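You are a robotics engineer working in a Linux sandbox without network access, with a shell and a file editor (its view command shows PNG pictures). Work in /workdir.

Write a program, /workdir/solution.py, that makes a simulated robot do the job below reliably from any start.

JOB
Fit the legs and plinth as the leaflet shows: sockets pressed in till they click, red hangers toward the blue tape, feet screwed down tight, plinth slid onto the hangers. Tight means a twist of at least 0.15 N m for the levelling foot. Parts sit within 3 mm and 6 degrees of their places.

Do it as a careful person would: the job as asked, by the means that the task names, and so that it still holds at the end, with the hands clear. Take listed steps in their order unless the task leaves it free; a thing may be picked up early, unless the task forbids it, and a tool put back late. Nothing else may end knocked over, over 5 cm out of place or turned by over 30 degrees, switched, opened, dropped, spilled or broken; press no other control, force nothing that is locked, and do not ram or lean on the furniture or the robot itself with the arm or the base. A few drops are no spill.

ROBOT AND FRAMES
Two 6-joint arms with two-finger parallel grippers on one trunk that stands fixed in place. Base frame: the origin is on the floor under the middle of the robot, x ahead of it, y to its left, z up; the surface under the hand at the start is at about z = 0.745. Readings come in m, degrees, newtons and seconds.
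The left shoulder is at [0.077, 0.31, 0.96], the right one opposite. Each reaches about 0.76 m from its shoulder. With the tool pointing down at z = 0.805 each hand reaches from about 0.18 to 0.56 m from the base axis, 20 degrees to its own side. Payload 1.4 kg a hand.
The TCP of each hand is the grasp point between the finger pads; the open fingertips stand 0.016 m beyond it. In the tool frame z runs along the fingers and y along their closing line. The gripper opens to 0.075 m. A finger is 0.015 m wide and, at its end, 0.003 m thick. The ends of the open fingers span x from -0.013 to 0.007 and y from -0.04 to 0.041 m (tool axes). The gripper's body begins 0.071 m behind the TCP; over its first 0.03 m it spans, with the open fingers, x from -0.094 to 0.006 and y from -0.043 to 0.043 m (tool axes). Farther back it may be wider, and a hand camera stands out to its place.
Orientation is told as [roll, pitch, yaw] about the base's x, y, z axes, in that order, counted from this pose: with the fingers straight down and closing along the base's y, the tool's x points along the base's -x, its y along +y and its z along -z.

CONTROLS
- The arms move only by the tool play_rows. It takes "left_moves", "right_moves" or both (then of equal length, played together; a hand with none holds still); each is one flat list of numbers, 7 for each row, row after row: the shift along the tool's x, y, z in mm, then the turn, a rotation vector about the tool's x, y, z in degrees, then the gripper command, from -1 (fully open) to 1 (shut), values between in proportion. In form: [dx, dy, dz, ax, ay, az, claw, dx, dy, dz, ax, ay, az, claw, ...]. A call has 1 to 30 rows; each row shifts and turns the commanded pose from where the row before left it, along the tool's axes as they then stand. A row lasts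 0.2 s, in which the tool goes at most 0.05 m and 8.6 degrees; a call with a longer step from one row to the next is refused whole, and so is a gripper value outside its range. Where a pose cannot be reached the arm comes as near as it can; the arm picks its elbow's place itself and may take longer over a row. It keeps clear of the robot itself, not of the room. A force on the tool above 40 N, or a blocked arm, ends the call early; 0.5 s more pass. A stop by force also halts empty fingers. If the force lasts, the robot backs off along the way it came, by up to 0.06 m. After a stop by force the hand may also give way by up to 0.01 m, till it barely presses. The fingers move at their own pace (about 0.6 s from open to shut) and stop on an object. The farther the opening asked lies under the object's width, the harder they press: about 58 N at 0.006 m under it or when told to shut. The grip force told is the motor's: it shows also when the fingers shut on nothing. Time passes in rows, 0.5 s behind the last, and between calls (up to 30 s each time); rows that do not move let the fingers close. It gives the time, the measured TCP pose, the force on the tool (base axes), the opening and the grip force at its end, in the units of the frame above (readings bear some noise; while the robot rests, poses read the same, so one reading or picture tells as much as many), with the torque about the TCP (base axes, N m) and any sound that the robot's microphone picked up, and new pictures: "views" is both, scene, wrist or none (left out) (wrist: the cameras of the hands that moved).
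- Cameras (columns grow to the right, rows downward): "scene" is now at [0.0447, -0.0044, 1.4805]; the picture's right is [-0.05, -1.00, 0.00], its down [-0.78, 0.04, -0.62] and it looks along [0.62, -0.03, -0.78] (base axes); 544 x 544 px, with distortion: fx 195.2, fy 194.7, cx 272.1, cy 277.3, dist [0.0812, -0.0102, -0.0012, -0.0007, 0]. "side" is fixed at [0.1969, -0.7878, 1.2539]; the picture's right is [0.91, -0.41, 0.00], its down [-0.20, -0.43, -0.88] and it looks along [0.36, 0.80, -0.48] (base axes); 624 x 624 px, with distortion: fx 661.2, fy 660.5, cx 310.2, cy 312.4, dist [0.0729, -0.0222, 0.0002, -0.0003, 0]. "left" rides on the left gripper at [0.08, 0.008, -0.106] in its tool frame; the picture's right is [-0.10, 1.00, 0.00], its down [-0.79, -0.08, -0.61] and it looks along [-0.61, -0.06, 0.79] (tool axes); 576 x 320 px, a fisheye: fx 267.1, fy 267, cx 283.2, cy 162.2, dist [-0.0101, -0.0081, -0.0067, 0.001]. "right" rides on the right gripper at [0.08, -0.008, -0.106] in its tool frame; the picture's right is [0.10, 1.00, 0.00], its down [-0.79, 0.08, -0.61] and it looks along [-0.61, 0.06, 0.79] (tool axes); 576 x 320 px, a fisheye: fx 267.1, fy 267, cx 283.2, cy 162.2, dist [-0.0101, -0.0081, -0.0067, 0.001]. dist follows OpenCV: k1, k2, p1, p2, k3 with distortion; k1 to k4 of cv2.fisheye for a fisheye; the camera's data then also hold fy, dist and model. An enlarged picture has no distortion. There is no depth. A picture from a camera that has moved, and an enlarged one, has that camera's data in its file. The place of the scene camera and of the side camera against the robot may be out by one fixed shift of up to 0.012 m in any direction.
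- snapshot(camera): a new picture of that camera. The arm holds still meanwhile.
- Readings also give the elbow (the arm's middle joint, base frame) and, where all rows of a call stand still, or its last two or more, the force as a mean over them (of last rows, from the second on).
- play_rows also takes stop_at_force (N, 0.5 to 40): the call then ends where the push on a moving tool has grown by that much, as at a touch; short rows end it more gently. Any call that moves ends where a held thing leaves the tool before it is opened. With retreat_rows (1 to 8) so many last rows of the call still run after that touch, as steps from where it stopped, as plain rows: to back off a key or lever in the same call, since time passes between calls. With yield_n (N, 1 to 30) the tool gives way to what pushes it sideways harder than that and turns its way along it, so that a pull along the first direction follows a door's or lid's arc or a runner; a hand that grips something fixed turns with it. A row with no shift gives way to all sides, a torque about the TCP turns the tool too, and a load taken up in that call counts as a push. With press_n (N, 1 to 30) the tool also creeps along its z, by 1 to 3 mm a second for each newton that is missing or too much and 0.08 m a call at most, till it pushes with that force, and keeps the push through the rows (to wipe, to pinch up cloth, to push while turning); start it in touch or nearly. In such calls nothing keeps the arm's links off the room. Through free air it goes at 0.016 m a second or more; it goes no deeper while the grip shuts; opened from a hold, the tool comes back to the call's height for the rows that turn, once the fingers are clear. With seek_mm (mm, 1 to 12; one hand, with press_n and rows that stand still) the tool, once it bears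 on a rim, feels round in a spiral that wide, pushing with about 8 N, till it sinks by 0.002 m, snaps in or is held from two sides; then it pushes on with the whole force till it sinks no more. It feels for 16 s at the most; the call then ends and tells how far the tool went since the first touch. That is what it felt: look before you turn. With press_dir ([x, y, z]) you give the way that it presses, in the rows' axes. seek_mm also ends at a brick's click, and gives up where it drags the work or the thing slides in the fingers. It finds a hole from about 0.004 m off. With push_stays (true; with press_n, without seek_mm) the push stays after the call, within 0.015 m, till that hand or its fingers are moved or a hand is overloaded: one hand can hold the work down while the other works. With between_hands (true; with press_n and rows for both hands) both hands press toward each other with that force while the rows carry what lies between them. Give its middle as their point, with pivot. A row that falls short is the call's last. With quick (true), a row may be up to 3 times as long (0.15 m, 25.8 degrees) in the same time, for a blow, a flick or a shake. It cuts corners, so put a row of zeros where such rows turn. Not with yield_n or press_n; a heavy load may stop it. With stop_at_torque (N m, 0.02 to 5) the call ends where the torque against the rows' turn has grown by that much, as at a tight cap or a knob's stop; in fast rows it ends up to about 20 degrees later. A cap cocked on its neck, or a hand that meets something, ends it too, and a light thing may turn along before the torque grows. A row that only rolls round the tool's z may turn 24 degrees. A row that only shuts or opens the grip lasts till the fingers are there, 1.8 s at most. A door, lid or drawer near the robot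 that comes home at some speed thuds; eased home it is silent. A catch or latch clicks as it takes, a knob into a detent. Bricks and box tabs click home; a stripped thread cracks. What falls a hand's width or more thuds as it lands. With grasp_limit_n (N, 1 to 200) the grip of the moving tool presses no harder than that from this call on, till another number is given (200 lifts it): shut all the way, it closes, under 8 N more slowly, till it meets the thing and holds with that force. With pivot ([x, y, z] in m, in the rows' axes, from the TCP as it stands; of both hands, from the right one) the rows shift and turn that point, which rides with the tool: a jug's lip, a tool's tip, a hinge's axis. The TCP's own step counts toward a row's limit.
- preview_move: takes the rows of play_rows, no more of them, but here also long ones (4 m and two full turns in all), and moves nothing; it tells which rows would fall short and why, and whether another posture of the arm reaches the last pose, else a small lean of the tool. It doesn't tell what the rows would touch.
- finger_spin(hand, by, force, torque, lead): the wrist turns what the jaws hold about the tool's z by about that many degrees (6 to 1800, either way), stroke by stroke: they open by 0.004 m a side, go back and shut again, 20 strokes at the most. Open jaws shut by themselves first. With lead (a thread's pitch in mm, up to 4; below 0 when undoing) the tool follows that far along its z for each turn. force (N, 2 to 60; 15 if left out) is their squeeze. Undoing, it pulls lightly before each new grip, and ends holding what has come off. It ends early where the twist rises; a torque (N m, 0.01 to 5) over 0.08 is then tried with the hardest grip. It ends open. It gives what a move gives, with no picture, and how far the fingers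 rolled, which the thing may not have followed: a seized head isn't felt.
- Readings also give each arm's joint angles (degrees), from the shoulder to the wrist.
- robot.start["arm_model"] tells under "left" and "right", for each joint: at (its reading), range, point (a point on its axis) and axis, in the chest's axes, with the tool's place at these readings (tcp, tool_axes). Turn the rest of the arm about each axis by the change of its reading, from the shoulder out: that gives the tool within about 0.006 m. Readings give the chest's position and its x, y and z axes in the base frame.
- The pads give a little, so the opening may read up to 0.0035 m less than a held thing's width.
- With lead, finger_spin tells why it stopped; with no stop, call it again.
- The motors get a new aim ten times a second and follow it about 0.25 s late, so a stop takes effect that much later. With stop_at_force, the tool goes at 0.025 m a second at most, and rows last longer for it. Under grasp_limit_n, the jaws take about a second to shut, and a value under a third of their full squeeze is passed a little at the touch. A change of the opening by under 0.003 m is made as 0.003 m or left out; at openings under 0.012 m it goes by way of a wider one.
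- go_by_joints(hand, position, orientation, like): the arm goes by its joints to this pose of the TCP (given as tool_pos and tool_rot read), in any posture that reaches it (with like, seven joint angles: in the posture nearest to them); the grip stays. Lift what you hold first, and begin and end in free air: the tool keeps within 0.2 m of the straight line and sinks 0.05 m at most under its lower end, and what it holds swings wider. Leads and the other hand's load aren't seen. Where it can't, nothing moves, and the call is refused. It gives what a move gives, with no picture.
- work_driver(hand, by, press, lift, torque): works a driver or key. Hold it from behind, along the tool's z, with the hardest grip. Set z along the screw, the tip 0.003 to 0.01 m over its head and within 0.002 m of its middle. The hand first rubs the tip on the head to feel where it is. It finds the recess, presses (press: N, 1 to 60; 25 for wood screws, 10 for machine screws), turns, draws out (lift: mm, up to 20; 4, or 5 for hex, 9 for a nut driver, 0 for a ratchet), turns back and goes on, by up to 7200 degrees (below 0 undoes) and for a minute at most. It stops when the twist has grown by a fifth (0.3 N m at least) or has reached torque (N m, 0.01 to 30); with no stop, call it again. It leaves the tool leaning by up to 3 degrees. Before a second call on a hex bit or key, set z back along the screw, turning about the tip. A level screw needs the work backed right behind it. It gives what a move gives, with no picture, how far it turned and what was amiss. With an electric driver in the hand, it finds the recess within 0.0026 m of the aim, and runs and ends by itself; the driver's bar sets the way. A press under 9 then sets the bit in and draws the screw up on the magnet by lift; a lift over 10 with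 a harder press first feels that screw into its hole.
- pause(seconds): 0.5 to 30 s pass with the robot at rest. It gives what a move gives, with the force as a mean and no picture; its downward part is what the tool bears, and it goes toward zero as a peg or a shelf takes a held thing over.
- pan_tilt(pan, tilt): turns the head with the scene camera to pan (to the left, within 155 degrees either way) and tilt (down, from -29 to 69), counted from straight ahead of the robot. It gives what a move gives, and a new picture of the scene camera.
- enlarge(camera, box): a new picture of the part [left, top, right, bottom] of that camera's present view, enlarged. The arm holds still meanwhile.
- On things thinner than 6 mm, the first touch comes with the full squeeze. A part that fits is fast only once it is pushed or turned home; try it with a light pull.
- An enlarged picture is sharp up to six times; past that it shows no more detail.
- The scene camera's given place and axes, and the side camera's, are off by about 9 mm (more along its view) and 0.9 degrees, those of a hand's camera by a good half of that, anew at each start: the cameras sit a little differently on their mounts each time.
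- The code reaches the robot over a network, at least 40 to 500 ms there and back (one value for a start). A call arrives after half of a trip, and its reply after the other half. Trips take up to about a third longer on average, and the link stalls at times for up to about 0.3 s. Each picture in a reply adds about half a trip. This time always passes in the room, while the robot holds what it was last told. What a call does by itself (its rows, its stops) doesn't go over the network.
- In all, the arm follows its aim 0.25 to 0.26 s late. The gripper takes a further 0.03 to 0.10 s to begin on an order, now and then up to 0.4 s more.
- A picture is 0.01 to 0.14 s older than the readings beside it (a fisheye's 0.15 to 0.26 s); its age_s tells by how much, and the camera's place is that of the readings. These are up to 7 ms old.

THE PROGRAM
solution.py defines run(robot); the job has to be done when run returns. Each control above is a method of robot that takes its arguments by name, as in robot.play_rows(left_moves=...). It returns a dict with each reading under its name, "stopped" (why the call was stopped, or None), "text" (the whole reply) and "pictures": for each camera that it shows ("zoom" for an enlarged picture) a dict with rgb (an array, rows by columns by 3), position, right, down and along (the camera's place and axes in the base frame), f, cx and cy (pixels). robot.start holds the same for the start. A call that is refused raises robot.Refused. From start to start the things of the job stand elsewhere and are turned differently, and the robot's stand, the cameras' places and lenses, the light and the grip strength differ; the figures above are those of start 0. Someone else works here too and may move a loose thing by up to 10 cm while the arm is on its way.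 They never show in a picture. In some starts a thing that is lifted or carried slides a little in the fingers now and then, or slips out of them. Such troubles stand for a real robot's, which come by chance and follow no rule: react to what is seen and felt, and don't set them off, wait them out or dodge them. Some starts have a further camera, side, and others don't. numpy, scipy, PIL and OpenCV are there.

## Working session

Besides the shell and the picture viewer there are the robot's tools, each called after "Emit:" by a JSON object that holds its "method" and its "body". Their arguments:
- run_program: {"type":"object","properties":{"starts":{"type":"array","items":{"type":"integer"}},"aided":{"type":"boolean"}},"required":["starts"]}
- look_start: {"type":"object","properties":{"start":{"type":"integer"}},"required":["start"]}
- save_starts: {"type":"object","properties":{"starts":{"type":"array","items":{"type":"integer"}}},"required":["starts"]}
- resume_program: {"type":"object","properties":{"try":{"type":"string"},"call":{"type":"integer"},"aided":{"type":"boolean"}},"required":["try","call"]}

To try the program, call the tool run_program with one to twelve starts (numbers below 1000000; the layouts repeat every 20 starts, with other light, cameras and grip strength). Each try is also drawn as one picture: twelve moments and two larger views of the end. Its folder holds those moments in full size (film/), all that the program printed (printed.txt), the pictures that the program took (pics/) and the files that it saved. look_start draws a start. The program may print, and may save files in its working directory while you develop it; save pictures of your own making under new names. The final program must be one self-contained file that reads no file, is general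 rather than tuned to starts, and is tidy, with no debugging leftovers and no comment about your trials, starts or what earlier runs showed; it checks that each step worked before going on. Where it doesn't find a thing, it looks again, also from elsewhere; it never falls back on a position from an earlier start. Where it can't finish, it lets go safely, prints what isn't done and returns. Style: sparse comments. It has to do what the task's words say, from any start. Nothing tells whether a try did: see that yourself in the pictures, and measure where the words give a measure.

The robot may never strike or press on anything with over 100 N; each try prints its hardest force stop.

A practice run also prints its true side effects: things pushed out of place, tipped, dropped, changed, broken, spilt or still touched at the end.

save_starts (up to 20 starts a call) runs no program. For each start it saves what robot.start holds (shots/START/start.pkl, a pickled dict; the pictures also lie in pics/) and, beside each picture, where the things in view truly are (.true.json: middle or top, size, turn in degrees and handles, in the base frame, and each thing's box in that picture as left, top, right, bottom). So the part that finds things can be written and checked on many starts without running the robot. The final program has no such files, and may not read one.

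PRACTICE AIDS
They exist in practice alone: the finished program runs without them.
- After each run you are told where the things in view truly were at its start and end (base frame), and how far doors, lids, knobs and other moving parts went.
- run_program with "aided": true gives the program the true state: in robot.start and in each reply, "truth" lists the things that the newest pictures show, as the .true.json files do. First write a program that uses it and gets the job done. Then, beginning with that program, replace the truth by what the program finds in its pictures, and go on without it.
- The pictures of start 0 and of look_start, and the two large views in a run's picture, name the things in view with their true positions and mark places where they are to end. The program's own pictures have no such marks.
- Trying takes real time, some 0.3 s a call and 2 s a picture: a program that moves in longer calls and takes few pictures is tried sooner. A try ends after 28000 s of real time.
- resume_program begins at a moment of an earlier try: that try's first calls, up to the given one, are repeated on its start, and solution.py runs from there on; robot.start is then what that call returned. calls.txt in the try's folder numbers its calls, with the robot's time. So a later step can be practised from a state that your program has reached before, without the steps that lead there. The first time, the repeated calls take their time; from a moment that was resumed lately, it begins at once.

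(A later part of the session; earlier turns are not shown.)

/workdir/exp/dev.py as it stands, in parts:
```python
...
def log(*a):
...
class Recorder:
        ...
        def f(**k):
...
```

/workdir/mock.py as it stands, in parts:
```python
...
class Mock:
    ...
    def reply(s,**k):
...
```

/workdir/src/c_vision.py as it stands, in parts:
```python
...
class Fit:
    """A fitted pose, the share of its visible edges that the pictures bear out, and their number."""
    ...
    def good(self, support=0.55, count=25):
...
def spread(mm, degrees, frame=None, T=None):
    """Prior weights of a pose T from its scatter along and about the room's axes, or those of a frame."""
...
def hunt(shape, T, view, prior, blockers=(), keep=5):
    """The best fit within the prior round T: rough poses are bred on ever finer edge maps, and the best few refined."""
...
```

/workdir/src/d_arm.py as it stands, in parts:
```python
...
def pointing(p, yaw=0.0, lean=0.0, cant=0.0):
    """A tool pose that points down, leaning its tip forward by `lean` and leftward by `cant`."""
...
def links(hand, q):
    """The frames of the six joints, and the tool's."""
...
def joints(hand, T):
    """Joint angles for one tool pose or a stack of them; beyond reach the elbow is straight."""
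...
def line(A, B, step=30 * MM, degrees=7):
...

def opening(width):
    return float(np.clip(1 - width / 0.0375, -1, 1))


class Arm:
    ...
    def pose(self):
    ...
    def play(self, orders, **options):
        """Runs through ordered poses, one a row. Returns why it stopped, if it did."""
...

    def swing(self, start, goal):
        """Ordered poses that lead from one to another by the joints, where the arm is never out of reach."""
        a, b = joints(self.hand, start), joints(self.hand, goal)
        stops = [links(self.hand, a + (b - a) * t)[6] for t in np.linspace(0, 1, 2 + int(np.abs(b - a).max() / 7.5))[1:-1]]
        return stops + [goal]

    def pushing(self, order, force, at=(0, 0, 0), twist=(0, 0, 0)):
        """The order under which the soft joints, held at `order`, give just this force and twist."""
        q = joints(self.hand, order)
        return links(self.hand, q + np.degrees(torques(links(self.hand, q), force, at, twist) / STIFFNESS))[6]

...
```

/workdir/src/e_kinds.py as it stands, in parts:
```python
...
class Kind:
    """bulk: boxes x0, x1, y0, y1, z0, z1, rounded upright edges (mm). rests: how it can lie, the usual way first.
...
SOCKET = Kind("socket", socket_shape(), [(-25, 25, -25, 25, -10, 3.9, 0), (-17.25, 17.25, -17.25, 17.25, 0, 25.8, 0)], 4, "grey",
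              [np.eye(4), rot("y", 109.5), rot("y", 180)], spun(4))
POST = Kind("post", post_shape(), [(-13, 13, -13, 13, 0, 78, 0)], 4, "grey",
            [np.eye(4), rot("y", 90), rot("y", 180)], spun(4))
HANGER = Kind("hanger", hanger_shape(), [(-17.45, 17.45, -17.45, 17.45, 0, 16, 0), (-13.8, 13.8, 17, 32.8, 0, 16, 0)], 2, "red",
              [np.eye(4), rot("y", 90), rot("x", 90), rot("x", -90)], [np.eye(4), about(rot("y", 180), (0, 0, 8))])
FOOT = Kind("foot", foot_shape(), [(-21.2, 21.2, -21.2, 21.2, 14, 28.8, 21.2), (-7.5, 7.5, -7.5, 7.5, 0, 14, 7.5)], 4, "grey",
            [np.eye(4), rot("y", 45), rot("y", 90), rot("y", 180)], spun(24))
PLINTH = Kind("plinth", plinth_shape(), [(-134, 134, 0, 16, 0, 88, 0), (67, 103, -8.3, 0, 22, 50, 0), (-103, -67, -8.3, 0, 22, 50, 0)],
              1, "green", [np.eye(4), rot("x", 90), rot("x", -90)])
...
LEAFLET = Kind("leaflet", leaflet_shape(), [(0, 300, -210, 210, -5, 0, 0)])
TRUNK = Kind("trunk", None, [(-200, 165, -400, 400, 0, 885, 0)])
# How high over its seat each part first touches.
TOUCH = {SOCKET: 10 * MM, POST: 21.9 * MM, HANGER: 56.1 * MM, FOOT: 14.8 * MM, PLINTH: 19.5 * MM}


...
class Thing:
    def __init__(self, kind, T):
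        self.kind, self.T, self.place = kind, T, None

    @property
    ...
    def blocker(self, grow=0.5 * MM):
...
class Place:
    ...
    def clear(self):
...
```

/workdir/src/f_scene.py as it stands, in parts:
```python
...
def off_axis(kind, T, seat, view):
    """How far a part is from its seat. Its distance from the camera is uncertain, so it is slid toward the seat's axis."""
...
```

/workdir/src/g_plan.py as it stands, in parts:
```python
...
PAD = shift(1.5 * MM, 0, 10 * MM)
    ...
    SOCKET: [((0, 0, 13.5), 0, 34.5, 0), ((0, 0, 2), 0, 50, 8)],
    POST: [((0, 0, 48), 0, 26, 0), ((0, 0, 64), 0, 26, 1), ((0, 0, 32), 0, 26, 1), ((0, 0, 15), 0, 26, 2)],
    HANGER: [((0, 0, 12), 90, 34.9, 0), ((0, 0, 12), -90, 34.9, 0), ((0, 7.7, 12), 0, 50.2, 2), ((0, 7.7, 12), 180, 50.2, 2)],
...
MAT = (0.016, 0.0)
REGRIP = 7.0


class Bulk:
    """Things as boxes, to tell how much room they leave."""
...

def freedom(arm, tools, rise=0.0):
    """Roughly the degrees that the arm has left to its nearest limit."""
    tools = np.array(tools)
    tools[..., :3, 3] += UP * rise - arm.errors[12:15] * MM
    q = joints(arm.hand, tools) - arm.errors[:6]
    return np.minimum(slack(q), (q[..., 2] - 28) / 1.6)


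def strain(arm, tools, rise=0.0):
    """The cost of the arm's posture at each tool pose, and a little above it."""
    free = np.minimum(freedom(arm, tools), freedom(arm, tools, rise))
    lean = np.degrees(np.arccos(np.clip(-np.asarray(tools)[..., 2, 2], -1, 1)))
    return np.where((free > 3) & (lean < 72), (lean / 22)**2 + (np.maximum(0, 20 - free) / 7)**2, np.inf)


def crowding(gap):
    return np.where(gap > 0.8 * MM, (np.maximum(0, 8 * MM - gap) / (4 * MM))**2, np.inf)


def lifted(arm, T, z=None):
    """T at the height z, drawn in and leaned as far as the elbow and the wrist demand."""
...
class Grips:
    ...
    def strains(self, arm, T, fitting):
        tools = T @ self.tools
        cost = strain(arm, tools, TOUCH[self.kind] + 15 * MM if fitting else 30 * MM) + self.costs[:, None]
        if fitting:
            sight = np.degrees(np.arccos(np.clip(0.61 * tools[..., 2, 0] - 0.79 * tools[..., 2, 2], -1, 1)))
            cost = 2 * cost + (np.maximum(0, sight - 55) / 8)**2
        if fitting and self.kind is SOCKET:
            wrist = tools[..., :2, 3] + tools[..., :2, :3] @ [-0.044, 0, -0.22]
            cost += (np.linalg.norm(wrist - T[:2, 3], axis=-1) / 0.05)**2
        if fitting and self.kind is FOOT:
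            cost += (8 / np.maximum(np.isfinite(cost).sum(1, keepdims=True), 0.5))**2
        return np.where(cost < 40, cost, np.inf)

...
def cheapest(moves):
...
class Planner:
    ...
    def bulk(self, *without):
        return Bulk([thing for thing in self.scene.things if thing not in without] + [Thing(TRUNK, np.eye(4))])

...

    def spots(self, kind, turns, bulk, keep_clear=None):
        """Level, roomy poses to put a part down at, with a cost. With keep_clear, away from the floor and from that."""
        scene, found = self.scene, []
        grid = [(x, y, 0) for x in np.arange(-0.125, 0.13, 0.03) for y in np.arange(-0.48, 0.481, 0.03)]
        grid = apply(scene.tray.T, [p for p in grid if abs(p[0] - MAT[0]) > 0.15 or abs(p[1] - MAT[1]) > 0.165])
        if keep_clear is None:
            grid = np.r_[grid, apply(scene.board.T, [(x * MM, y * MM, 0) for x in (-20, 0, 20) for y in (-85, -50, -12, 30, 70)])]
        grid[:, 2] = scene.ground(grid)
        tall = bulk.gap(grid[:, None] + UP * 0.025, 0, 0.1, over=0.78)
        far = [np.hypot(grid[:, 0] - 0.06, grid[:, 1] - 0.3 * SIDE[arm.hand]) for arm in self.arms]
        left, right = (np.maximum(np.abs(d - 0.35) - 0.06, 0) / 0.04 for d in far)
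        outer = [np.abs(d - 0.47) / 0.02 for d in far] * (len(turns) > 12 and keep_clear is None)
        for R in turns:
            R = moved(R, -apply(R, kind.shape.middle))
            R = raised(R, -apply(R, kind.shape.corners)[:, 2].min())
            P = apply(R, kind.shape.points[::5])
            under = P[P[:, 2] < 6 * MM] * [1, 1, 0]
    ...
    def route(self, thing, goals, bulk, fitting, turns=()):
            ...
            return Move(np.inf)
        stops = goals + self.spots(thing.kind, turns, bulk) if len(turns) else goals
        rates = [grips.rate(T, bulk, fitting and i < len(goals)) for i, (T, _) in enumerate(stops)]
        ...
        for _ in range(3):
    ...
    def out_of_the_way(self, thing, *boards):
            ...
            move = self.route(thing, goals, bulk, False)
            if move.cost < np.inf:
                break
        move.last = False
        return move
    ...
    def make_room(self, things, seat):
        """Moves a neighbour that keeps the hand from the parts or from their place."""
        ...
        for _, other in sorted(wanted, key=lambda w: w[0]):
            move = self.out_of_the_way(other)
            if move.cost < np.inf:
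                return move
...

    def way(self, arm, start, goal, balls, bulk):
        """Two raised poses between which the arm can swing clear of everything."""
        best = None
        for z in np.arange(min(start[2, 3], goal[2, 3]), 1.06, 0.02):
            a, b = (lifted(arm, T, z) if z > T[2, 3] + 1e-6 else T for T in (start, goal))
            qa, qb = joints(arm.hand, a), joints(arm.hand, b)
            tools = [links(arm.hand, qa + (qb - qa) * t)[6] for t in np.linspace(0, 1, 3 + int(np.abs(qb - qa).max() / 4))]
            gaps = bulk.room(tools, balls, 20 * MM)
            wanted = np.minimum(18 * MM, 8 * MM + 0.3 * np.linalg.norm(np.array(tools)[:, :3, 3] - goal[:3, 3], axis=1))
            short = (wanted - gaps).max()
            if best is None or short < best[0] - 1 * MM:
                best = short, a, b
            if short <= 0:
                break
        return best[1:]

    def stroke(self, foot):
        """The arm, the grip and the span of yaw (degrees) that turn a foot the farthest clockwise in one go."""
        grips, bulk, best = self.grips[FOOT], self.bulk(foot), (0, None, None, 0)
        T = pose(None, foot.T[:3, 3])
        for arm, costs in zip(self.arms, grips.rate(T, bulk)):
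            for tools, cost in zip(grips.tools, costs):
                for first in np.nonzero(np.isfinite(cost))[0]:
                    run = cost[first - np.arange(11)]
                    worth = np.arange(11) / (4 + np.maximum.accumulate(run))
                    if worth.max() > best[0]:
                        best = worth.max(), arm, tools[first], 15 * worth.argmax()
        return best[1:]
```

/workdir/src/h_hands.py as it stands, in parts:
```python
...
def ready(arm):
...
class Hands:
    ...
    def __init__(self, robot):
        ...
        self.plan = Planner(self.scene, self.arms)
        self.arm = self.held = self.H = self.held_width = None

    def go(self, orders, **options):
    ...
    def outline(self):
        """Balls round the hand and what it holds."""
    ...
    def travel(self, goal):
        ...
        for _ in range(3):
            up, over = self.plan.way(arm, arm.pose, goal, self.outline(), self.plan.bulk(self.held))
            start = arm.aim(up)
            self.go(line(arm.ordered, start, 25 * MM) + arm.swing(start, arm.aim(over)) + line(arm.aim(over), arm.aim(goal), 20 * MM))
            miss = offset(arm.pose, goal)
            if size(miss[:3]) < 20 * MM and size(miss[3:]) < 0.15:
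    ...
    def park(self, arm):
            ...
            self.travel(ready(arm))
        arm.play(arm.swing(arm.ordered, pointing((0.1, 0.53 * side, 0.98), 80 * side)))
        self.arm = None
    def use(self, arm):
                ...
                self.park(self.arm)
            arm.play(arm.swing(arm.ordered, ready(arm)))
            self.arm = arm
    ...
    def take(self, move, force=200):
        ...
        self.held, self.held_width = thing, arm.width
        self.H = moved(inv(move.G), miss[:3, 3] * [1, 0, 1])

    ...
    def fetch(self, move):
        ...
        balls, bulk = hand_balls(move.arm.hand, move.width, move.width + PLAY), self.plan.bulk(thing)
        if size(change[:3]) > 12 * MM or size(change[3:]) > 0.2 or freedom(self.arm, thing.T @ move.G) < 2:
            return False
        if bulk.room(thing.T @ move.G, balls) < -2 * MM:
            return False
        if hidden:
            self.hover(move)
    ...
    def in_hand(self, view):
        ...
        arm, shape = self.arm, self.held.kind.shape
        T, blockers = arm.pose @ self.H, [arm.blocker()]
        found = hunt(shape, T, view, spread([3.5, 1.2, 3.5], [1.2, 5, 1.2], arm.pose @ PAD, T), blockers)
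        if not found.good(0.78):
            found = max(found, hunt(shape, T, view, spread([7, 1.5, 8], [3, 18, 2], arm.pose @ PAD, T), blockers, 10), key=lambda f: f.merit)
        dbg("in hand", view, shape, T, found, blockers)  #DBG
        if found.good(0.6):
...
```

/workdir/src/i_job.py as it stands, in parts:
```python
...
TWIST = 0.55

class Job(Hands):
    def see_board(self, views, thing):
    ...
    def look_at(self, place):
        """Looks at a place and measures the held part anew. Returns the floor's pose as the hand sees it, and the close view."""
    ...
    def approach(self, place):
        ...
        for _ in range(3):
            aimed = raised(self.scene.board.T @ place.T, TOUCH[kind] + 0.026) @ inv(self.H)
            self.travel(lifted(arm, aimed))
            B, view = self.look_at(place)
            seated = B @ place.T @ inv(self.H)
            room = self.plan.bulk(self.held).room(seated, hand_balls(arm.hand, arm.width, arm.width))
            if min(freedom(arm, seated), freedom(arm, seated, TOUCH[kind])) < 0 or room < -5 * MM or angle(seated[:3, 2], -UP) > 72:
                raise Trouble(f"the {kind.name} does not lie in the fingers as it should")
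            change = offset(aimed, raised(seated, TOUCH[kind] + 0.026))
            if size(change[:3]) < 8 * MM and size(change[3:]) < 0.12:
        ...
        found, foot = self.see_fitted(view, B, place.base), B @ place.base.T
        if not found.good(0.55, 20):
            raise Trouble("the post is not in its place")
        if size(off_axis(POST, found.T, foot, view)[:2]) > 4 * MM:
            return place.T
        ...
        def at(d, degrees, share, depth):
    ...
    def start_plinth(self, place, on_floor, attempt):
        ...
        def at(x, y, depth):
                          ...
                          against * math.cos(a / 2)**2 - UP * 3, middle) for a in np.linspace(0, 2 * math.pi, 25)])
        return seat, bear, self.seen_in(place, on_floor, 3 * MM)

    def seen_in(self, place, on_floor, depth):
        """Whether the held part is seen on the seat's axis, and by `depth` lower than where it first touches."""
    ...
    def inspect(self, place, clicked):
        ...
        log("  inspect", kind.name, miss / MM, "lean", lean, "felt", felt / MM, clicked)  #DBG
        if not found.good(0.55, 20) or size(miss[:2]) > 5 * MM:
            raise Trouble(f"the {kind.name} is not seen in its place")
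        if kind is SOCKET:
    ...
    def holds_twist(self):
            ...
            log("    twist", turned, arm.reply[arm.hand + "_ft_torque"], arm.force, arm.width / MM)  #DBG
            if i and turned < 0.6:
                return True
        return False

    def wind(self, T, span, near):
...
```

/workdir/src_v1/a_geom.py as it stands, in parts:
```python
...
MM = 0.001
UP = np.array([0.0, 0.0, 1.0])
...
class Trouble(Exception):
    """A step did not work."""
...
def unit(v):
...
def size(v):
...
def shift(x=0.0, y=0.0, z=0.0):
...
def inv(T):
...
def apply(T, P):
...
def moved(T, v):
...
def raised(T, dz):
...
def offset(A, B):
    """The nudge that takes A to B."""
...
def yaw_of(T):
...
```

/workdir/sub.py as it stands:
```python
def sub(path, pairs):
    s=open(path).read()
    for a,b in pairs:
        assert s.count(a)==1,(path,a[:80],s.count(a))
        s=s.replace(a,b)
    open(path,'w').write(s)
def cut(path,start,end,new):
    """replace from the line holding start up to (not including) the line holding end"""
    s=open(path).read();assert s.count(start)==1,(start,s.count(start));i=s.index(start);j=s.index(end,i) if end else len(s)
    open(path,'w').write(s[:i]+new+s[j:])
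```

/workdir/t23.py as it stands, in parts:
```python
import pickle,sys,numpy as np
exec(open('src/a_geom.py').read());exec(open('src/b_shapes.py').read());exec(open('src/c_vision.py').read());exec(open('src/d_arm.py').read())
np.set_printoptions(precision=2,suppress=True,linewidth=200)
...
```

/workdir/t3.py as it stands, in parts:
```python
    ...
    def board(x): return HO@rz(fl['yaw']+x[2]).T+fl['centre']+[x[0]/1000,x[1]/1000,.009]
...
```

```bash
cd /workdir && cp -r src /tmp/src_017 && python3 - <<'E'
from sub import *
sub('src/e_kinds.py',[
('''TRUNK = Kind("trunk", None, [(-200, 165, -400, 400, 0, 885, 0)])
# How high over its seat each part first touches.
TOUCH = {SOCKET: 10 * MM, POST: 21.9 * MM, HANGER: 56.1 * MM, FOOT: 14.8 * MM, PLINTH: 19.5 * MM}
''','''TRUNK = Kind("trunk", None, [(-200, 168, -600, 600, 0, 875, 0), (-6, 138, 231, 375, 0, 1020, 72), (-6, 138, -375, -231, 0, 1020, 72)])
# How high over its seat each part first touches, and where it waits while the place is looked at.
TOUCH = {SOCKET: 10 * MM, POST: 21.9 * MM, HANGER: 56.1 * MM, FOOT: 14.8 * MM, PLINTH: 19.5 * MM}
WAITING = {kind: shift(0, 14 * MM, z + 12 * MM) if kind is PLINTH else shift(z=z + 25 * MM) for kind, z in TOUCH.items()}
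'''),
('''        self.kind, self.T, self.place = kind, T, None
''','''        self.kind, self.T, self.place, self.checked = kind, T, None, False
'''),
])
sub('src/d_arm.py',[
('''def opening(width):''','''def swing(hand, A, B, degrees=7.5):
    """Poses that lead from A to B by the joints, so that none is out of reach."""
    a, b = joints(hand, A), joints(hand, B)
    return [links(hand, a + (b - a) * t)[6] for t in np.linspace(0, 1, 2 + int(np.abs(b - a).max() / degrees))[1:-1]] + [B]


def opening(width):'''),
])
cut('src/d_arm.py','    def swing(self, start, goal):','    def pushing(','')
sub('src/g_plan.py',[
('''((0, 0, 32), 0, 26, 1), ((0, 0, 15), 0, 26, 2)],''','''((0, 0, 32), 0, 26, 1), ((0, 0, 15), 0, 26, 2),
           ((4, 0, 70), 0, 26, 7), ((4, 0, 8), 0, 26, 7)],'''),
('''REGRIP = 7.0
''','''REGRIP, GRAZING = 7.0, 100.0
'''),
('''def freedom(arm, tools, rise=0.0):''','''def freedom(arm, tools, away=0.0):'''),
('''    tools[..., :3, 3] += UP * rise - arm.errors[12:15] * MM''','''    tools[..., :3, 3] += away - arm.errors[12:15] * MM'''),
('''def strain(arm, tools, rise=0.0):
    """The cost of the arm's posture at each tool pose, and a little above it."""
    free = np.minimum(freedom(arm, tools), freedom(arm, tools, rise))''','''def strain(arm, tools, away=0.0):
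    """The cost of the arm's posture at each tool pose, and a step away from it."""
    free = np.minimum(freedom(arm, tools), freedom(arm, tools, away))'''),
('''    return np.where((free > 3) & (lean < 72), (lean / 22)**2 + (np.maximum(0, 20 - free) / 7)**2, np.inf)''',
'''    cost = (lean / 22)**2 + (np.maximum(0, 20 - free) / 7)**2 + 6 * np.maximum(0, 3 - free)
    return np.where((free > 1) & (lean < 72), cost, np.inf)'''),
('''    return np.where(gap > 0.8 * MM, (np.maximum(0, 8 * MM - gap) / (4 * MM))**2, np.inf)''',
'''    return np.where(gap > -2.5 * MM, (np.maximum(0, 8 * MM - gap) / (4 * MM))**2 + GRAZING * (gap < 0.8 * MM), np.inf)'''),
('''        cost = strain(arm, tools, TOUCH[self.kind] + 15 * MM if fitting else 30 * MM) + self.costs[:, None]''',
'''        cost = strain(arm, tools, T[:3, :3] @ WAITING[self.kind][:3, 3] if fitting else UP * 0.03) + self.costs[:, None]'''),
('''        return Bulk([thing for thing in self.scene.things if thing not in without] + [Thing(TRUNK, np.eye(4))])''',
'''        trunk = Thing(TRUNK, shift(*np.mean([arm.errors[12:15] for arm in self.arms], 0) * MM))
        return Bulk([thing for thing in self.scene.things if thing not in without] + [trunk])'''),
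('''        outer = [np.abs(d - 0.47) / 0.02 for d in far] * (len(turns) > 12 and keep_clear is None)
''','''        outer = [np.abs(d - 0.47) / 0.02 for d in far] if far_too else []
'''),
('''    def spots(self, kind, turns, bulk, keep_clear=None):''','''    def spots(self, kind, turns, bulk, keep_clear=None, far_too=False):'''),
('''        stops = goals + self.spots(thing.kind, turns, bulk) if len(turns) else goals''','''        stops = goals + self.spots(thing.kind, turns, bulk, far_too=len(turns) > 12) if turns else goals'''),
('''            if move.cost < np.inf:
                break
        move.last = False''','''            if move.cost < GRAZING:
                break
        move.last = False'''),
('''                if move.cost < np.inf:
                    return best
        return best if best.cost < np.inf else self.make_room(things, seat)''','''                if move.cost < GRAZING:
                    return best
        return best if best.cost < GRAZING or not things else cheapest([best, self.make_room(things, seat)])'''),
('''            move = self.out_of_the_way(other)
            if move.cost < np.inf:''','''            move = self.out_of_the_way(other)
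            if move.cost < GRAZING:'''),
])
cut('src/g_plan.py','    def way(self, arm, start, goal, balls, bulk):','    def stroke(','''    def way(self, arm, start, goal, balls, bulk):
        """Tool poses that lead to the goal clear of everything: up, across by the joints and down, or else a way round."""
        ends = np.array([start, goal])
        room, free = np.minimum(bulk.room(ends, balls), 7 * MM), min(freedom(arm, ends).min() - 2, 0)

        def lack(tools, slope=0.08, most=11 * MM):
            apart = np.linalg.norm(np.array(tools)[:, None, :3, 3] - ends[:, :3, 3], axis=-1)
            wanted = np.minimum((room - 3 * MM + slope * apart).min(1), most)
            return max((wanted - bulk.room(tools, balls, most)).max(), (free - freedom(arm, tools).min()) * 3 * MM, 0)

        ways = []
        for z in np.arange(ends[:, 2, 3].min(), 1.06, 0.02):
            a, b = (lifted(arm, T, z) if z > T[2, 3] + 1e-6 else T for T in ends)
            across = swing(arm.hand, a, b, 6)
            tools = line(start, a, 25 * MM) + across + line(b, goal, 20 * MM)
            ways.append((lack(tools), round(lack([a] + across, 0.4, 18 * MM), 3), z, tools))
            if not any(ways[-1][:2]):
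                break
        short, _, _, tools = min(ways)
        if short > 2 * MM:
            round_about = self.detour(arm, start, goal, lambda A, B: not lack(swing(arm.hand, A, B, 3)))
            log("  detour", short / MM, len(round_about))  #DBG
            if round_about:
                return [T for A, B in zip(round_about, round_about[1:]) for T in swing(arm.hand, A, B, 3)]
        if short > 12 * MM:
            raise Trouble("there is no clear way for the hand")
        return tools

    def detour(self, arm, start, goal, clear):
        """Poses from start to goal with clear swings between them: two random trees are grown till they meet."""
        trees = [[(joints(arm.hand, T), [T])] for T in (start, goal)]
        a, b = trees[0][0][0], trees[1][0][0]
        for i in range(1500):
            own, other = trees[i % 2], trees[1 - i % 2]
            aim = a + (b - a) * self.dice.random() + self.dice.normal(0, 18, 6)
            q, path = min(own, key=lambda node: size(node[0] - aim))
            q = q + unit(aim - q) * self.dice.uniform(3, 20)
            path = path + [links(arm.hand, q)[6]]
            if clear(*path[-2:]):
                own.append((q, path))
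                rest = min(other, key=lambda node: size(node[0] - q))[1]
                if clear(path[-1], rest[-1]):
                    path = rest + path[::-1] if i % 2 else path + rest[::-1]
                    for k in range(len(path) - 2, 0, -1):
                        if clear(path[k - 1], path[k + 1]):
                            del path[k]
                    return path
        return []

''')
sub('src/h_hands.py',[
('''        self.arm = self.held = self.H = self.held_width = None''','''        self.arm = self.held = self.H = self.H_taken = self.held_width = None'''),
('''            up, over = self.plan.way(arm, arm.pose, goal, self.outline(), self.plan.bulk(self.held))
            start = arm.aim(up)
            self.go(line(arm.ordered, start, 25 * MM) + arm.swing(start, arm.aim(over)) + line(arm.aim(over), arm.aim(goal), 20 * MM))
''','''            self.go([arm.aim(T) for T in self.plan.way(arm, arm.pose, goal, self.outline(), self.plan.bulk(self.held))])
'''),
('''arm.play(arm.swing(arm.ordered, pointing(''','''arm.play(swing(arm.hand, arm.ordered, pointing('''),
('''arm.play(arm.swing(arm.ordered, ready(arm)))''','''arm.play(swing(arm.hand, arm.ordered, ready(arm)))'''),
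('''        self.H = moved(inv(move.G), miss[:3, 3] * [1, 0, 1])''','''        self.H = self.H_taken = moved(inv(move.G), miss[:3, 3] * [1, 0, 1])'''),
('''        if size(change[:3]) > 12 * MM or size(change[3:]) > 0.2 or freedom(self.arm, thing.T @ move.G) < 2:
            return False
        if bulk.room(thing.T @ move.G, balls) < -2 * MM:
            return False
''','''        if size(change[:3]) > 12 * MM or size(change[3:]) > 0.2 or freedom(self.arm, thing.T @ move.G) < 0:
            return False
        if bulk.room(thing.T @ move.G, balls) < min(0, bulk.room(move.start @ move.G, balls)) - 2 * MM:
            return False
'''),
('''        T, blockers = arm.pose @ self.H, [arm.blocker()]
        found = hunt(shape, T, view, spread([3.5, 1.2, 3.5], [1.2, 5, 1.2], arm.pose @ PAD, T), blockers)
        if not found.good(0.78):
            found = max(found, hunt(shape, T, view, spread([7, 1.5, 8], [3, 18, 2], arm.pose @ PAD, T), blockers, 10), key=lambda f: f.merit)
''','''        T, pad, blockers = arm.pose @ self.H, arm.pose @ PAD, [arm.blocker()]
        scatters = [([3.5, 1.2, 3.5], [1.2, 5, 1.2]), ([7, 1.5, 8], [3, 18, 2])]
        if self.held.kind is PLINTH:
            # The camera sees it edge on, so it is only allowed what the pads allow: to sink and to swivel.
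            T = arm.pose @ self.H_taken
            pad, scatters = pose(T, pad[:3, 3]), [([0.3, 0.4, 2], [0.1, 2, 0.25]), ([0.5, 0.4, 7], [0.1, 9, 0.25])]
        found = Fit(T)
        for (mm, degrees), keep in zip(scatters, (5, 10)):
            if not found.good(0.78):
                found = max(found, hunt(shape, T, view, spread(mm, degrees, pad, T), blockers, keep), key=lambda f: f.merit)
'''),
])
sub('src/i_job.py',[
('''            aimed = raised(self.scene.board.T @ place.T, TOUCH[kind] + 0.026) @ inv(self.H)
            self.travel(lifted(arm, aimed))''','''            aimed = self.scene.board.T @ place.T @ WAITING[kind] @ inv(self.H)
            self.travel(aimed if kind is PLINTH else lifted(arm, aimed))'''),
('''freedom(arm, seated, TOUCH[kind])) < 0''','''freedom(arm, seated, UP * TOUCH[kind])) < 0'''),
('''            change = offset(aimed, raised(seated, TOUCH[kind] + 0.026))''','''            change = offset(aimed, B @ place.T @ WAITING[kind] @ inv(self.H))'''),
('''        if not found.good(0.55, 20):
            raise Trouble("the post is not in its place")
        if size(off_axis(POST, found.T, foot, view)[:2]) > 4 * MM:''','''        if found.count > 40 and found.support < 0.5:
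            raise Trouble("the post is not in its place")
        if not found.good() or size(off_axis(POST, found.T, foot, view)[:2]) > 4 * MM:'''),
('''        return seat, bear, self.seen_in(place, on_floor, 3 * MM)''','''        return seat, bear, self.seen_in(place, on_floor, 5.5 * MM)'''),
('''        B, view = self.look_at(place)
        x, y, z = apply(inv(B @ on_floor), (self.arm.pose @ self.H)[:3, 3])
        log("  in?", x / MM, y / MM, (TOUCH[place.kind] - z) / MM)  #DBG
        return z < TOUCH[place.kind] - depth and math.hypot(x, y) < 3.5 * MM''','''        T = inv(self.look_at(place)[0] @ on_floor) @ self.arm.pose @ self.H
        log("  in?", T[0, 3] / MM, T[1, 3] / MM, (TOUCH[place.kind] - T[2, 3]) / MM, yaw_of(T))  #DBG
        return T[2, 3] < TOUCH[place.kind] - depth and (hooked(T) if place.kind is PLINTH else size(T[:2, 3]) < 3.5 * MM)'''),
('''class Job(Hands):''','''def hooked(T):
    """Whether the plinth, at T in its seat's axes, has both clips round their hangers and not in front of them."""
    return np.abs(apply(T, [[0.085, 0, 0.035], [-0.085, 0, 0.035]])[:, 1]).max() < 4.2 * MM


class Job(Hands):'''),
('''        if not found.good(0.55, 20) or size(miss[:2]) > 5 * MM:
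            raise Trouble(f"the {kind.name} is not seen in its place")''','''        if not found.good(0.55, 20) or not (hooked(inv(B @ place.T) @ found.T) if kind is PLINTH else size(miss[:2]) < 5 * MM):
            raise Trouble(f"the {kind.name} is not seen in its place")'''),
('''            if i and turned < 0.6:
                return True''','''            if i and turned < 0.6:
                arm.play(line(arm.ordered, arm.pushing(arm.read, -UP * 14, self.H[:3, 3], -UP * 1.35 * TWIST), 12 * MM, 2))
                log("    harder", -math.degrees(offset(before, arm.read)[5]), arm.reply[arm.hand + "_ft_torque"])  #DBG
                return True'''),
])
E
grep -n "GRAZING\|np.inf" src/i_job.py src/h_hands.py
```

```text
src/i_job.py:285:        if move.cost == np.inf:
src/i_job.py:382:            if move.cost == np.inf or any(m.cost == np.inf for m in clearing):
src/i_job.py:416:        if move.cost == np.inf:
src/h_hands.py:184:        if cost == np.inf:
src/h_hands.py:263:        kind, best = thing.kind, (np.inf, None)
src/h_hands.py:269:            if best[0] < np.inf:
```

```bash
cd /workdir && wc -l src/*.py && cat build.sh && cat exp/e12.py && cat exp/dev.py
```

```text
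   100 src/a_geom.py
   205 src/b_shapes.py
   243 src/c_vision.py
   174 src/d_arm.py
    98 src/e_kinds.py
   338 src/f_scene.py
   345 src/g_plan.py
   271 src/h_hands.py
   483 src/i_job.py
  2257 total
#!/bin/sh
# ./build.sh [extra files] : src/*.py (+ dev extras) -> solution.py
cat src/*.py "$@" > solution.py
python3 -m py_compile solution.py


_work=Job.work
def _work2(job):
    _work(job);s=job.scene;log('DONE',[int(p.done) for p in s.places])
    if not STRIP or not all(p.done for p in s.places[10:14]) or int(CUR['r'].clock)%2: return
    place=s.places[12];foot=place.thing;arm,G,span=job.plan.stroke(foot);foot.T=pose(None,foot.T[:3,3])
    job.hover(Move(0,arm,foot,G=G,width=.0424));B,view=job.look_at(place);T=pose(None,(B@place.at)[:3,3]);job.glide(T@G,10*MM);arm.settle(T@G,1.5*MM,2)
    arm.grip(0,grasp_limit_n=200);r0=arm.read;arm.heard=''
    for tw in (.3,.3,.5,.5,.7,.7,.9,.9,1.1,1.1,1.4,1.4,1.7,1.7):
        arm.play(line(arm.ordered,arm.pushing(arm.read,-UP*18,inv(G)[:3,3],-UP*tw),12*MM,2));log('  strip',tw,mmdeg(offset(r0,arm.read))[5],arm.reply[arm.hand+'_ft_torque'],arm.heard)
    job.open(foot,.0424);log('yaw',yaw_of(B),yaw_of(job.look_at(place)[0]));job.survey()
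STRIP=True
Job.work=_work2
LIMIT=2600


import pickle, traceback, time
np.set_printoptions(precision=2, suppress=True, linewidth=250)
LOG=open('log.txt','w');DBG=[0];CUR={}
def log(*a):
    r=CUR.get('r');print(f"[{len(r.rec)-1} {r.clock:.0f}]" if r else '',*[np.round(x,3 if np.abs(x).max()<1.001 and np.ndim(x) else 2) if isinstance(x,(np.ndarray,float)) else x for x in a],file=LOG,flush=True)
def mmdeg(x): return x*np.r_[[1000]*3,[57.3]*3]
def _draw(name,view,items,blockers=()):
    im=(255*(view.rgb/255.)**.6).astype(np.uint8)[:,:,::-1].copy()
    for sh,T in items:
        P,u,n=seen_edges(sh,T,view,blockers)
        for q in u: cv2.circle(im,(int(round(q[0]*8)),int(round(q[1]*8))),8,(0,255,0),-1,cv2.LINE_AA,3)
    DBG[0]+=1;cv2.putText(im,f'{DBG[0]} {name}',(4,22),0,.7,(255,255,0),2)
    cv2.imwrite(f'dbg_{DBG[0]:03d}_{name.replace(" ","_")}.jpg',im,[1,85]);return DBG[0]
def dbg(name,view,shape,T,found,blockers=()):
    log(f'    #{_draw(name,view,[(shape,found.T)],blockers)}',name,f'{found.support:.2f}/{found.count}',np.round(mmdeg(offset(T,found.T)),1))
def dbg_scene(s):
    log(f'    #{_draw("scene",s.view,[(t.kind.shape,t.T) for t in s.things])} SURVEY board',s.board.T[:2,3],yaw_of(s.board.T),s.board_fit.support,'missing',[s.missing(k) for k in PARTS],[(t.kind.name,t.info[0],round(float(t.info[2]),2)) for t in s.loose if t.info[2]<.76])
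class Recorder:
    def __init__(s, robot):
        s._r, s.start, s.Refused, s.rec, s.clock = robot, robot.start, robot.Refused, [], 0
        s._keep('start', {}, robot.start)
    def _keep(s, name, k, r):
        s.clock=r.get('clock',s.clock)
        s.rec.append(dict(call=name, args=k, **{a: (v if a != 'pictures' else {c: {x: y for x, y in p.items() if x != 'rgb'} for c, p in v.items()}) for a, v in r.items()}))
        if r.get('heard') or r.get('stopped'): log('      !',name,r.get('heard'),r.get('stopped'))
        if 'out of reach' in r.get('text',''): log('      !',[l[:170] for l in r['text'].split('\n') if 'out of reach' in l])
        if s.clock>LIMIT: raise SystemError('time')
    def __getattr__(s, name):
        def f(**k):
            r = getattr(s._r, name)(**k); s._keep(name, k, r)
            return r
        return f
    def save(s): pickle.dump(s.rec, open('rec.pkl', 'wb'))
LIMIT=1700
_run=run
def run(robot):
    r=CUR['r']=Recorder(robot);t0=time.time()
    try: _run(r)
    except Exception: log(traceback.format_exc())
    finally: log('END real',time.time()-t0,'cpu',time.process_time());r.save()
STATES={}
def state_of(job):
    s=job.scene
    return dict(arms=[(a.errors,a.mount,a.ordered,a.claw,{k:(v if k!='rgb' else np.zeros(v.shape,np.uint8)[:,:,:0]) for k,v in a.lens.items()}) for a in job.arms],arm=job.arms.index(job.arm) if job.arm else None,
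      fix=s.fix,board=s.board.T,tray=s.tray.T,leaflet=s.leaflet.T,loose=[(t.kind.name,t.T) for t in s.loose],places=[(bool(p.thing),p.at,p.done) for p in s.places])
_step=Job.step
def _logged_step(job,place,begun):
    n=len(CUR['r'].rec)-1;STATES[n]=state_of(job);pickle.dump(STATES,open('states.pkl','wb'))
    log('STEP',place.kind.name,job.scene.places.index(place))
    return _step(job,place,begun)
Job.step=_logged_step
```

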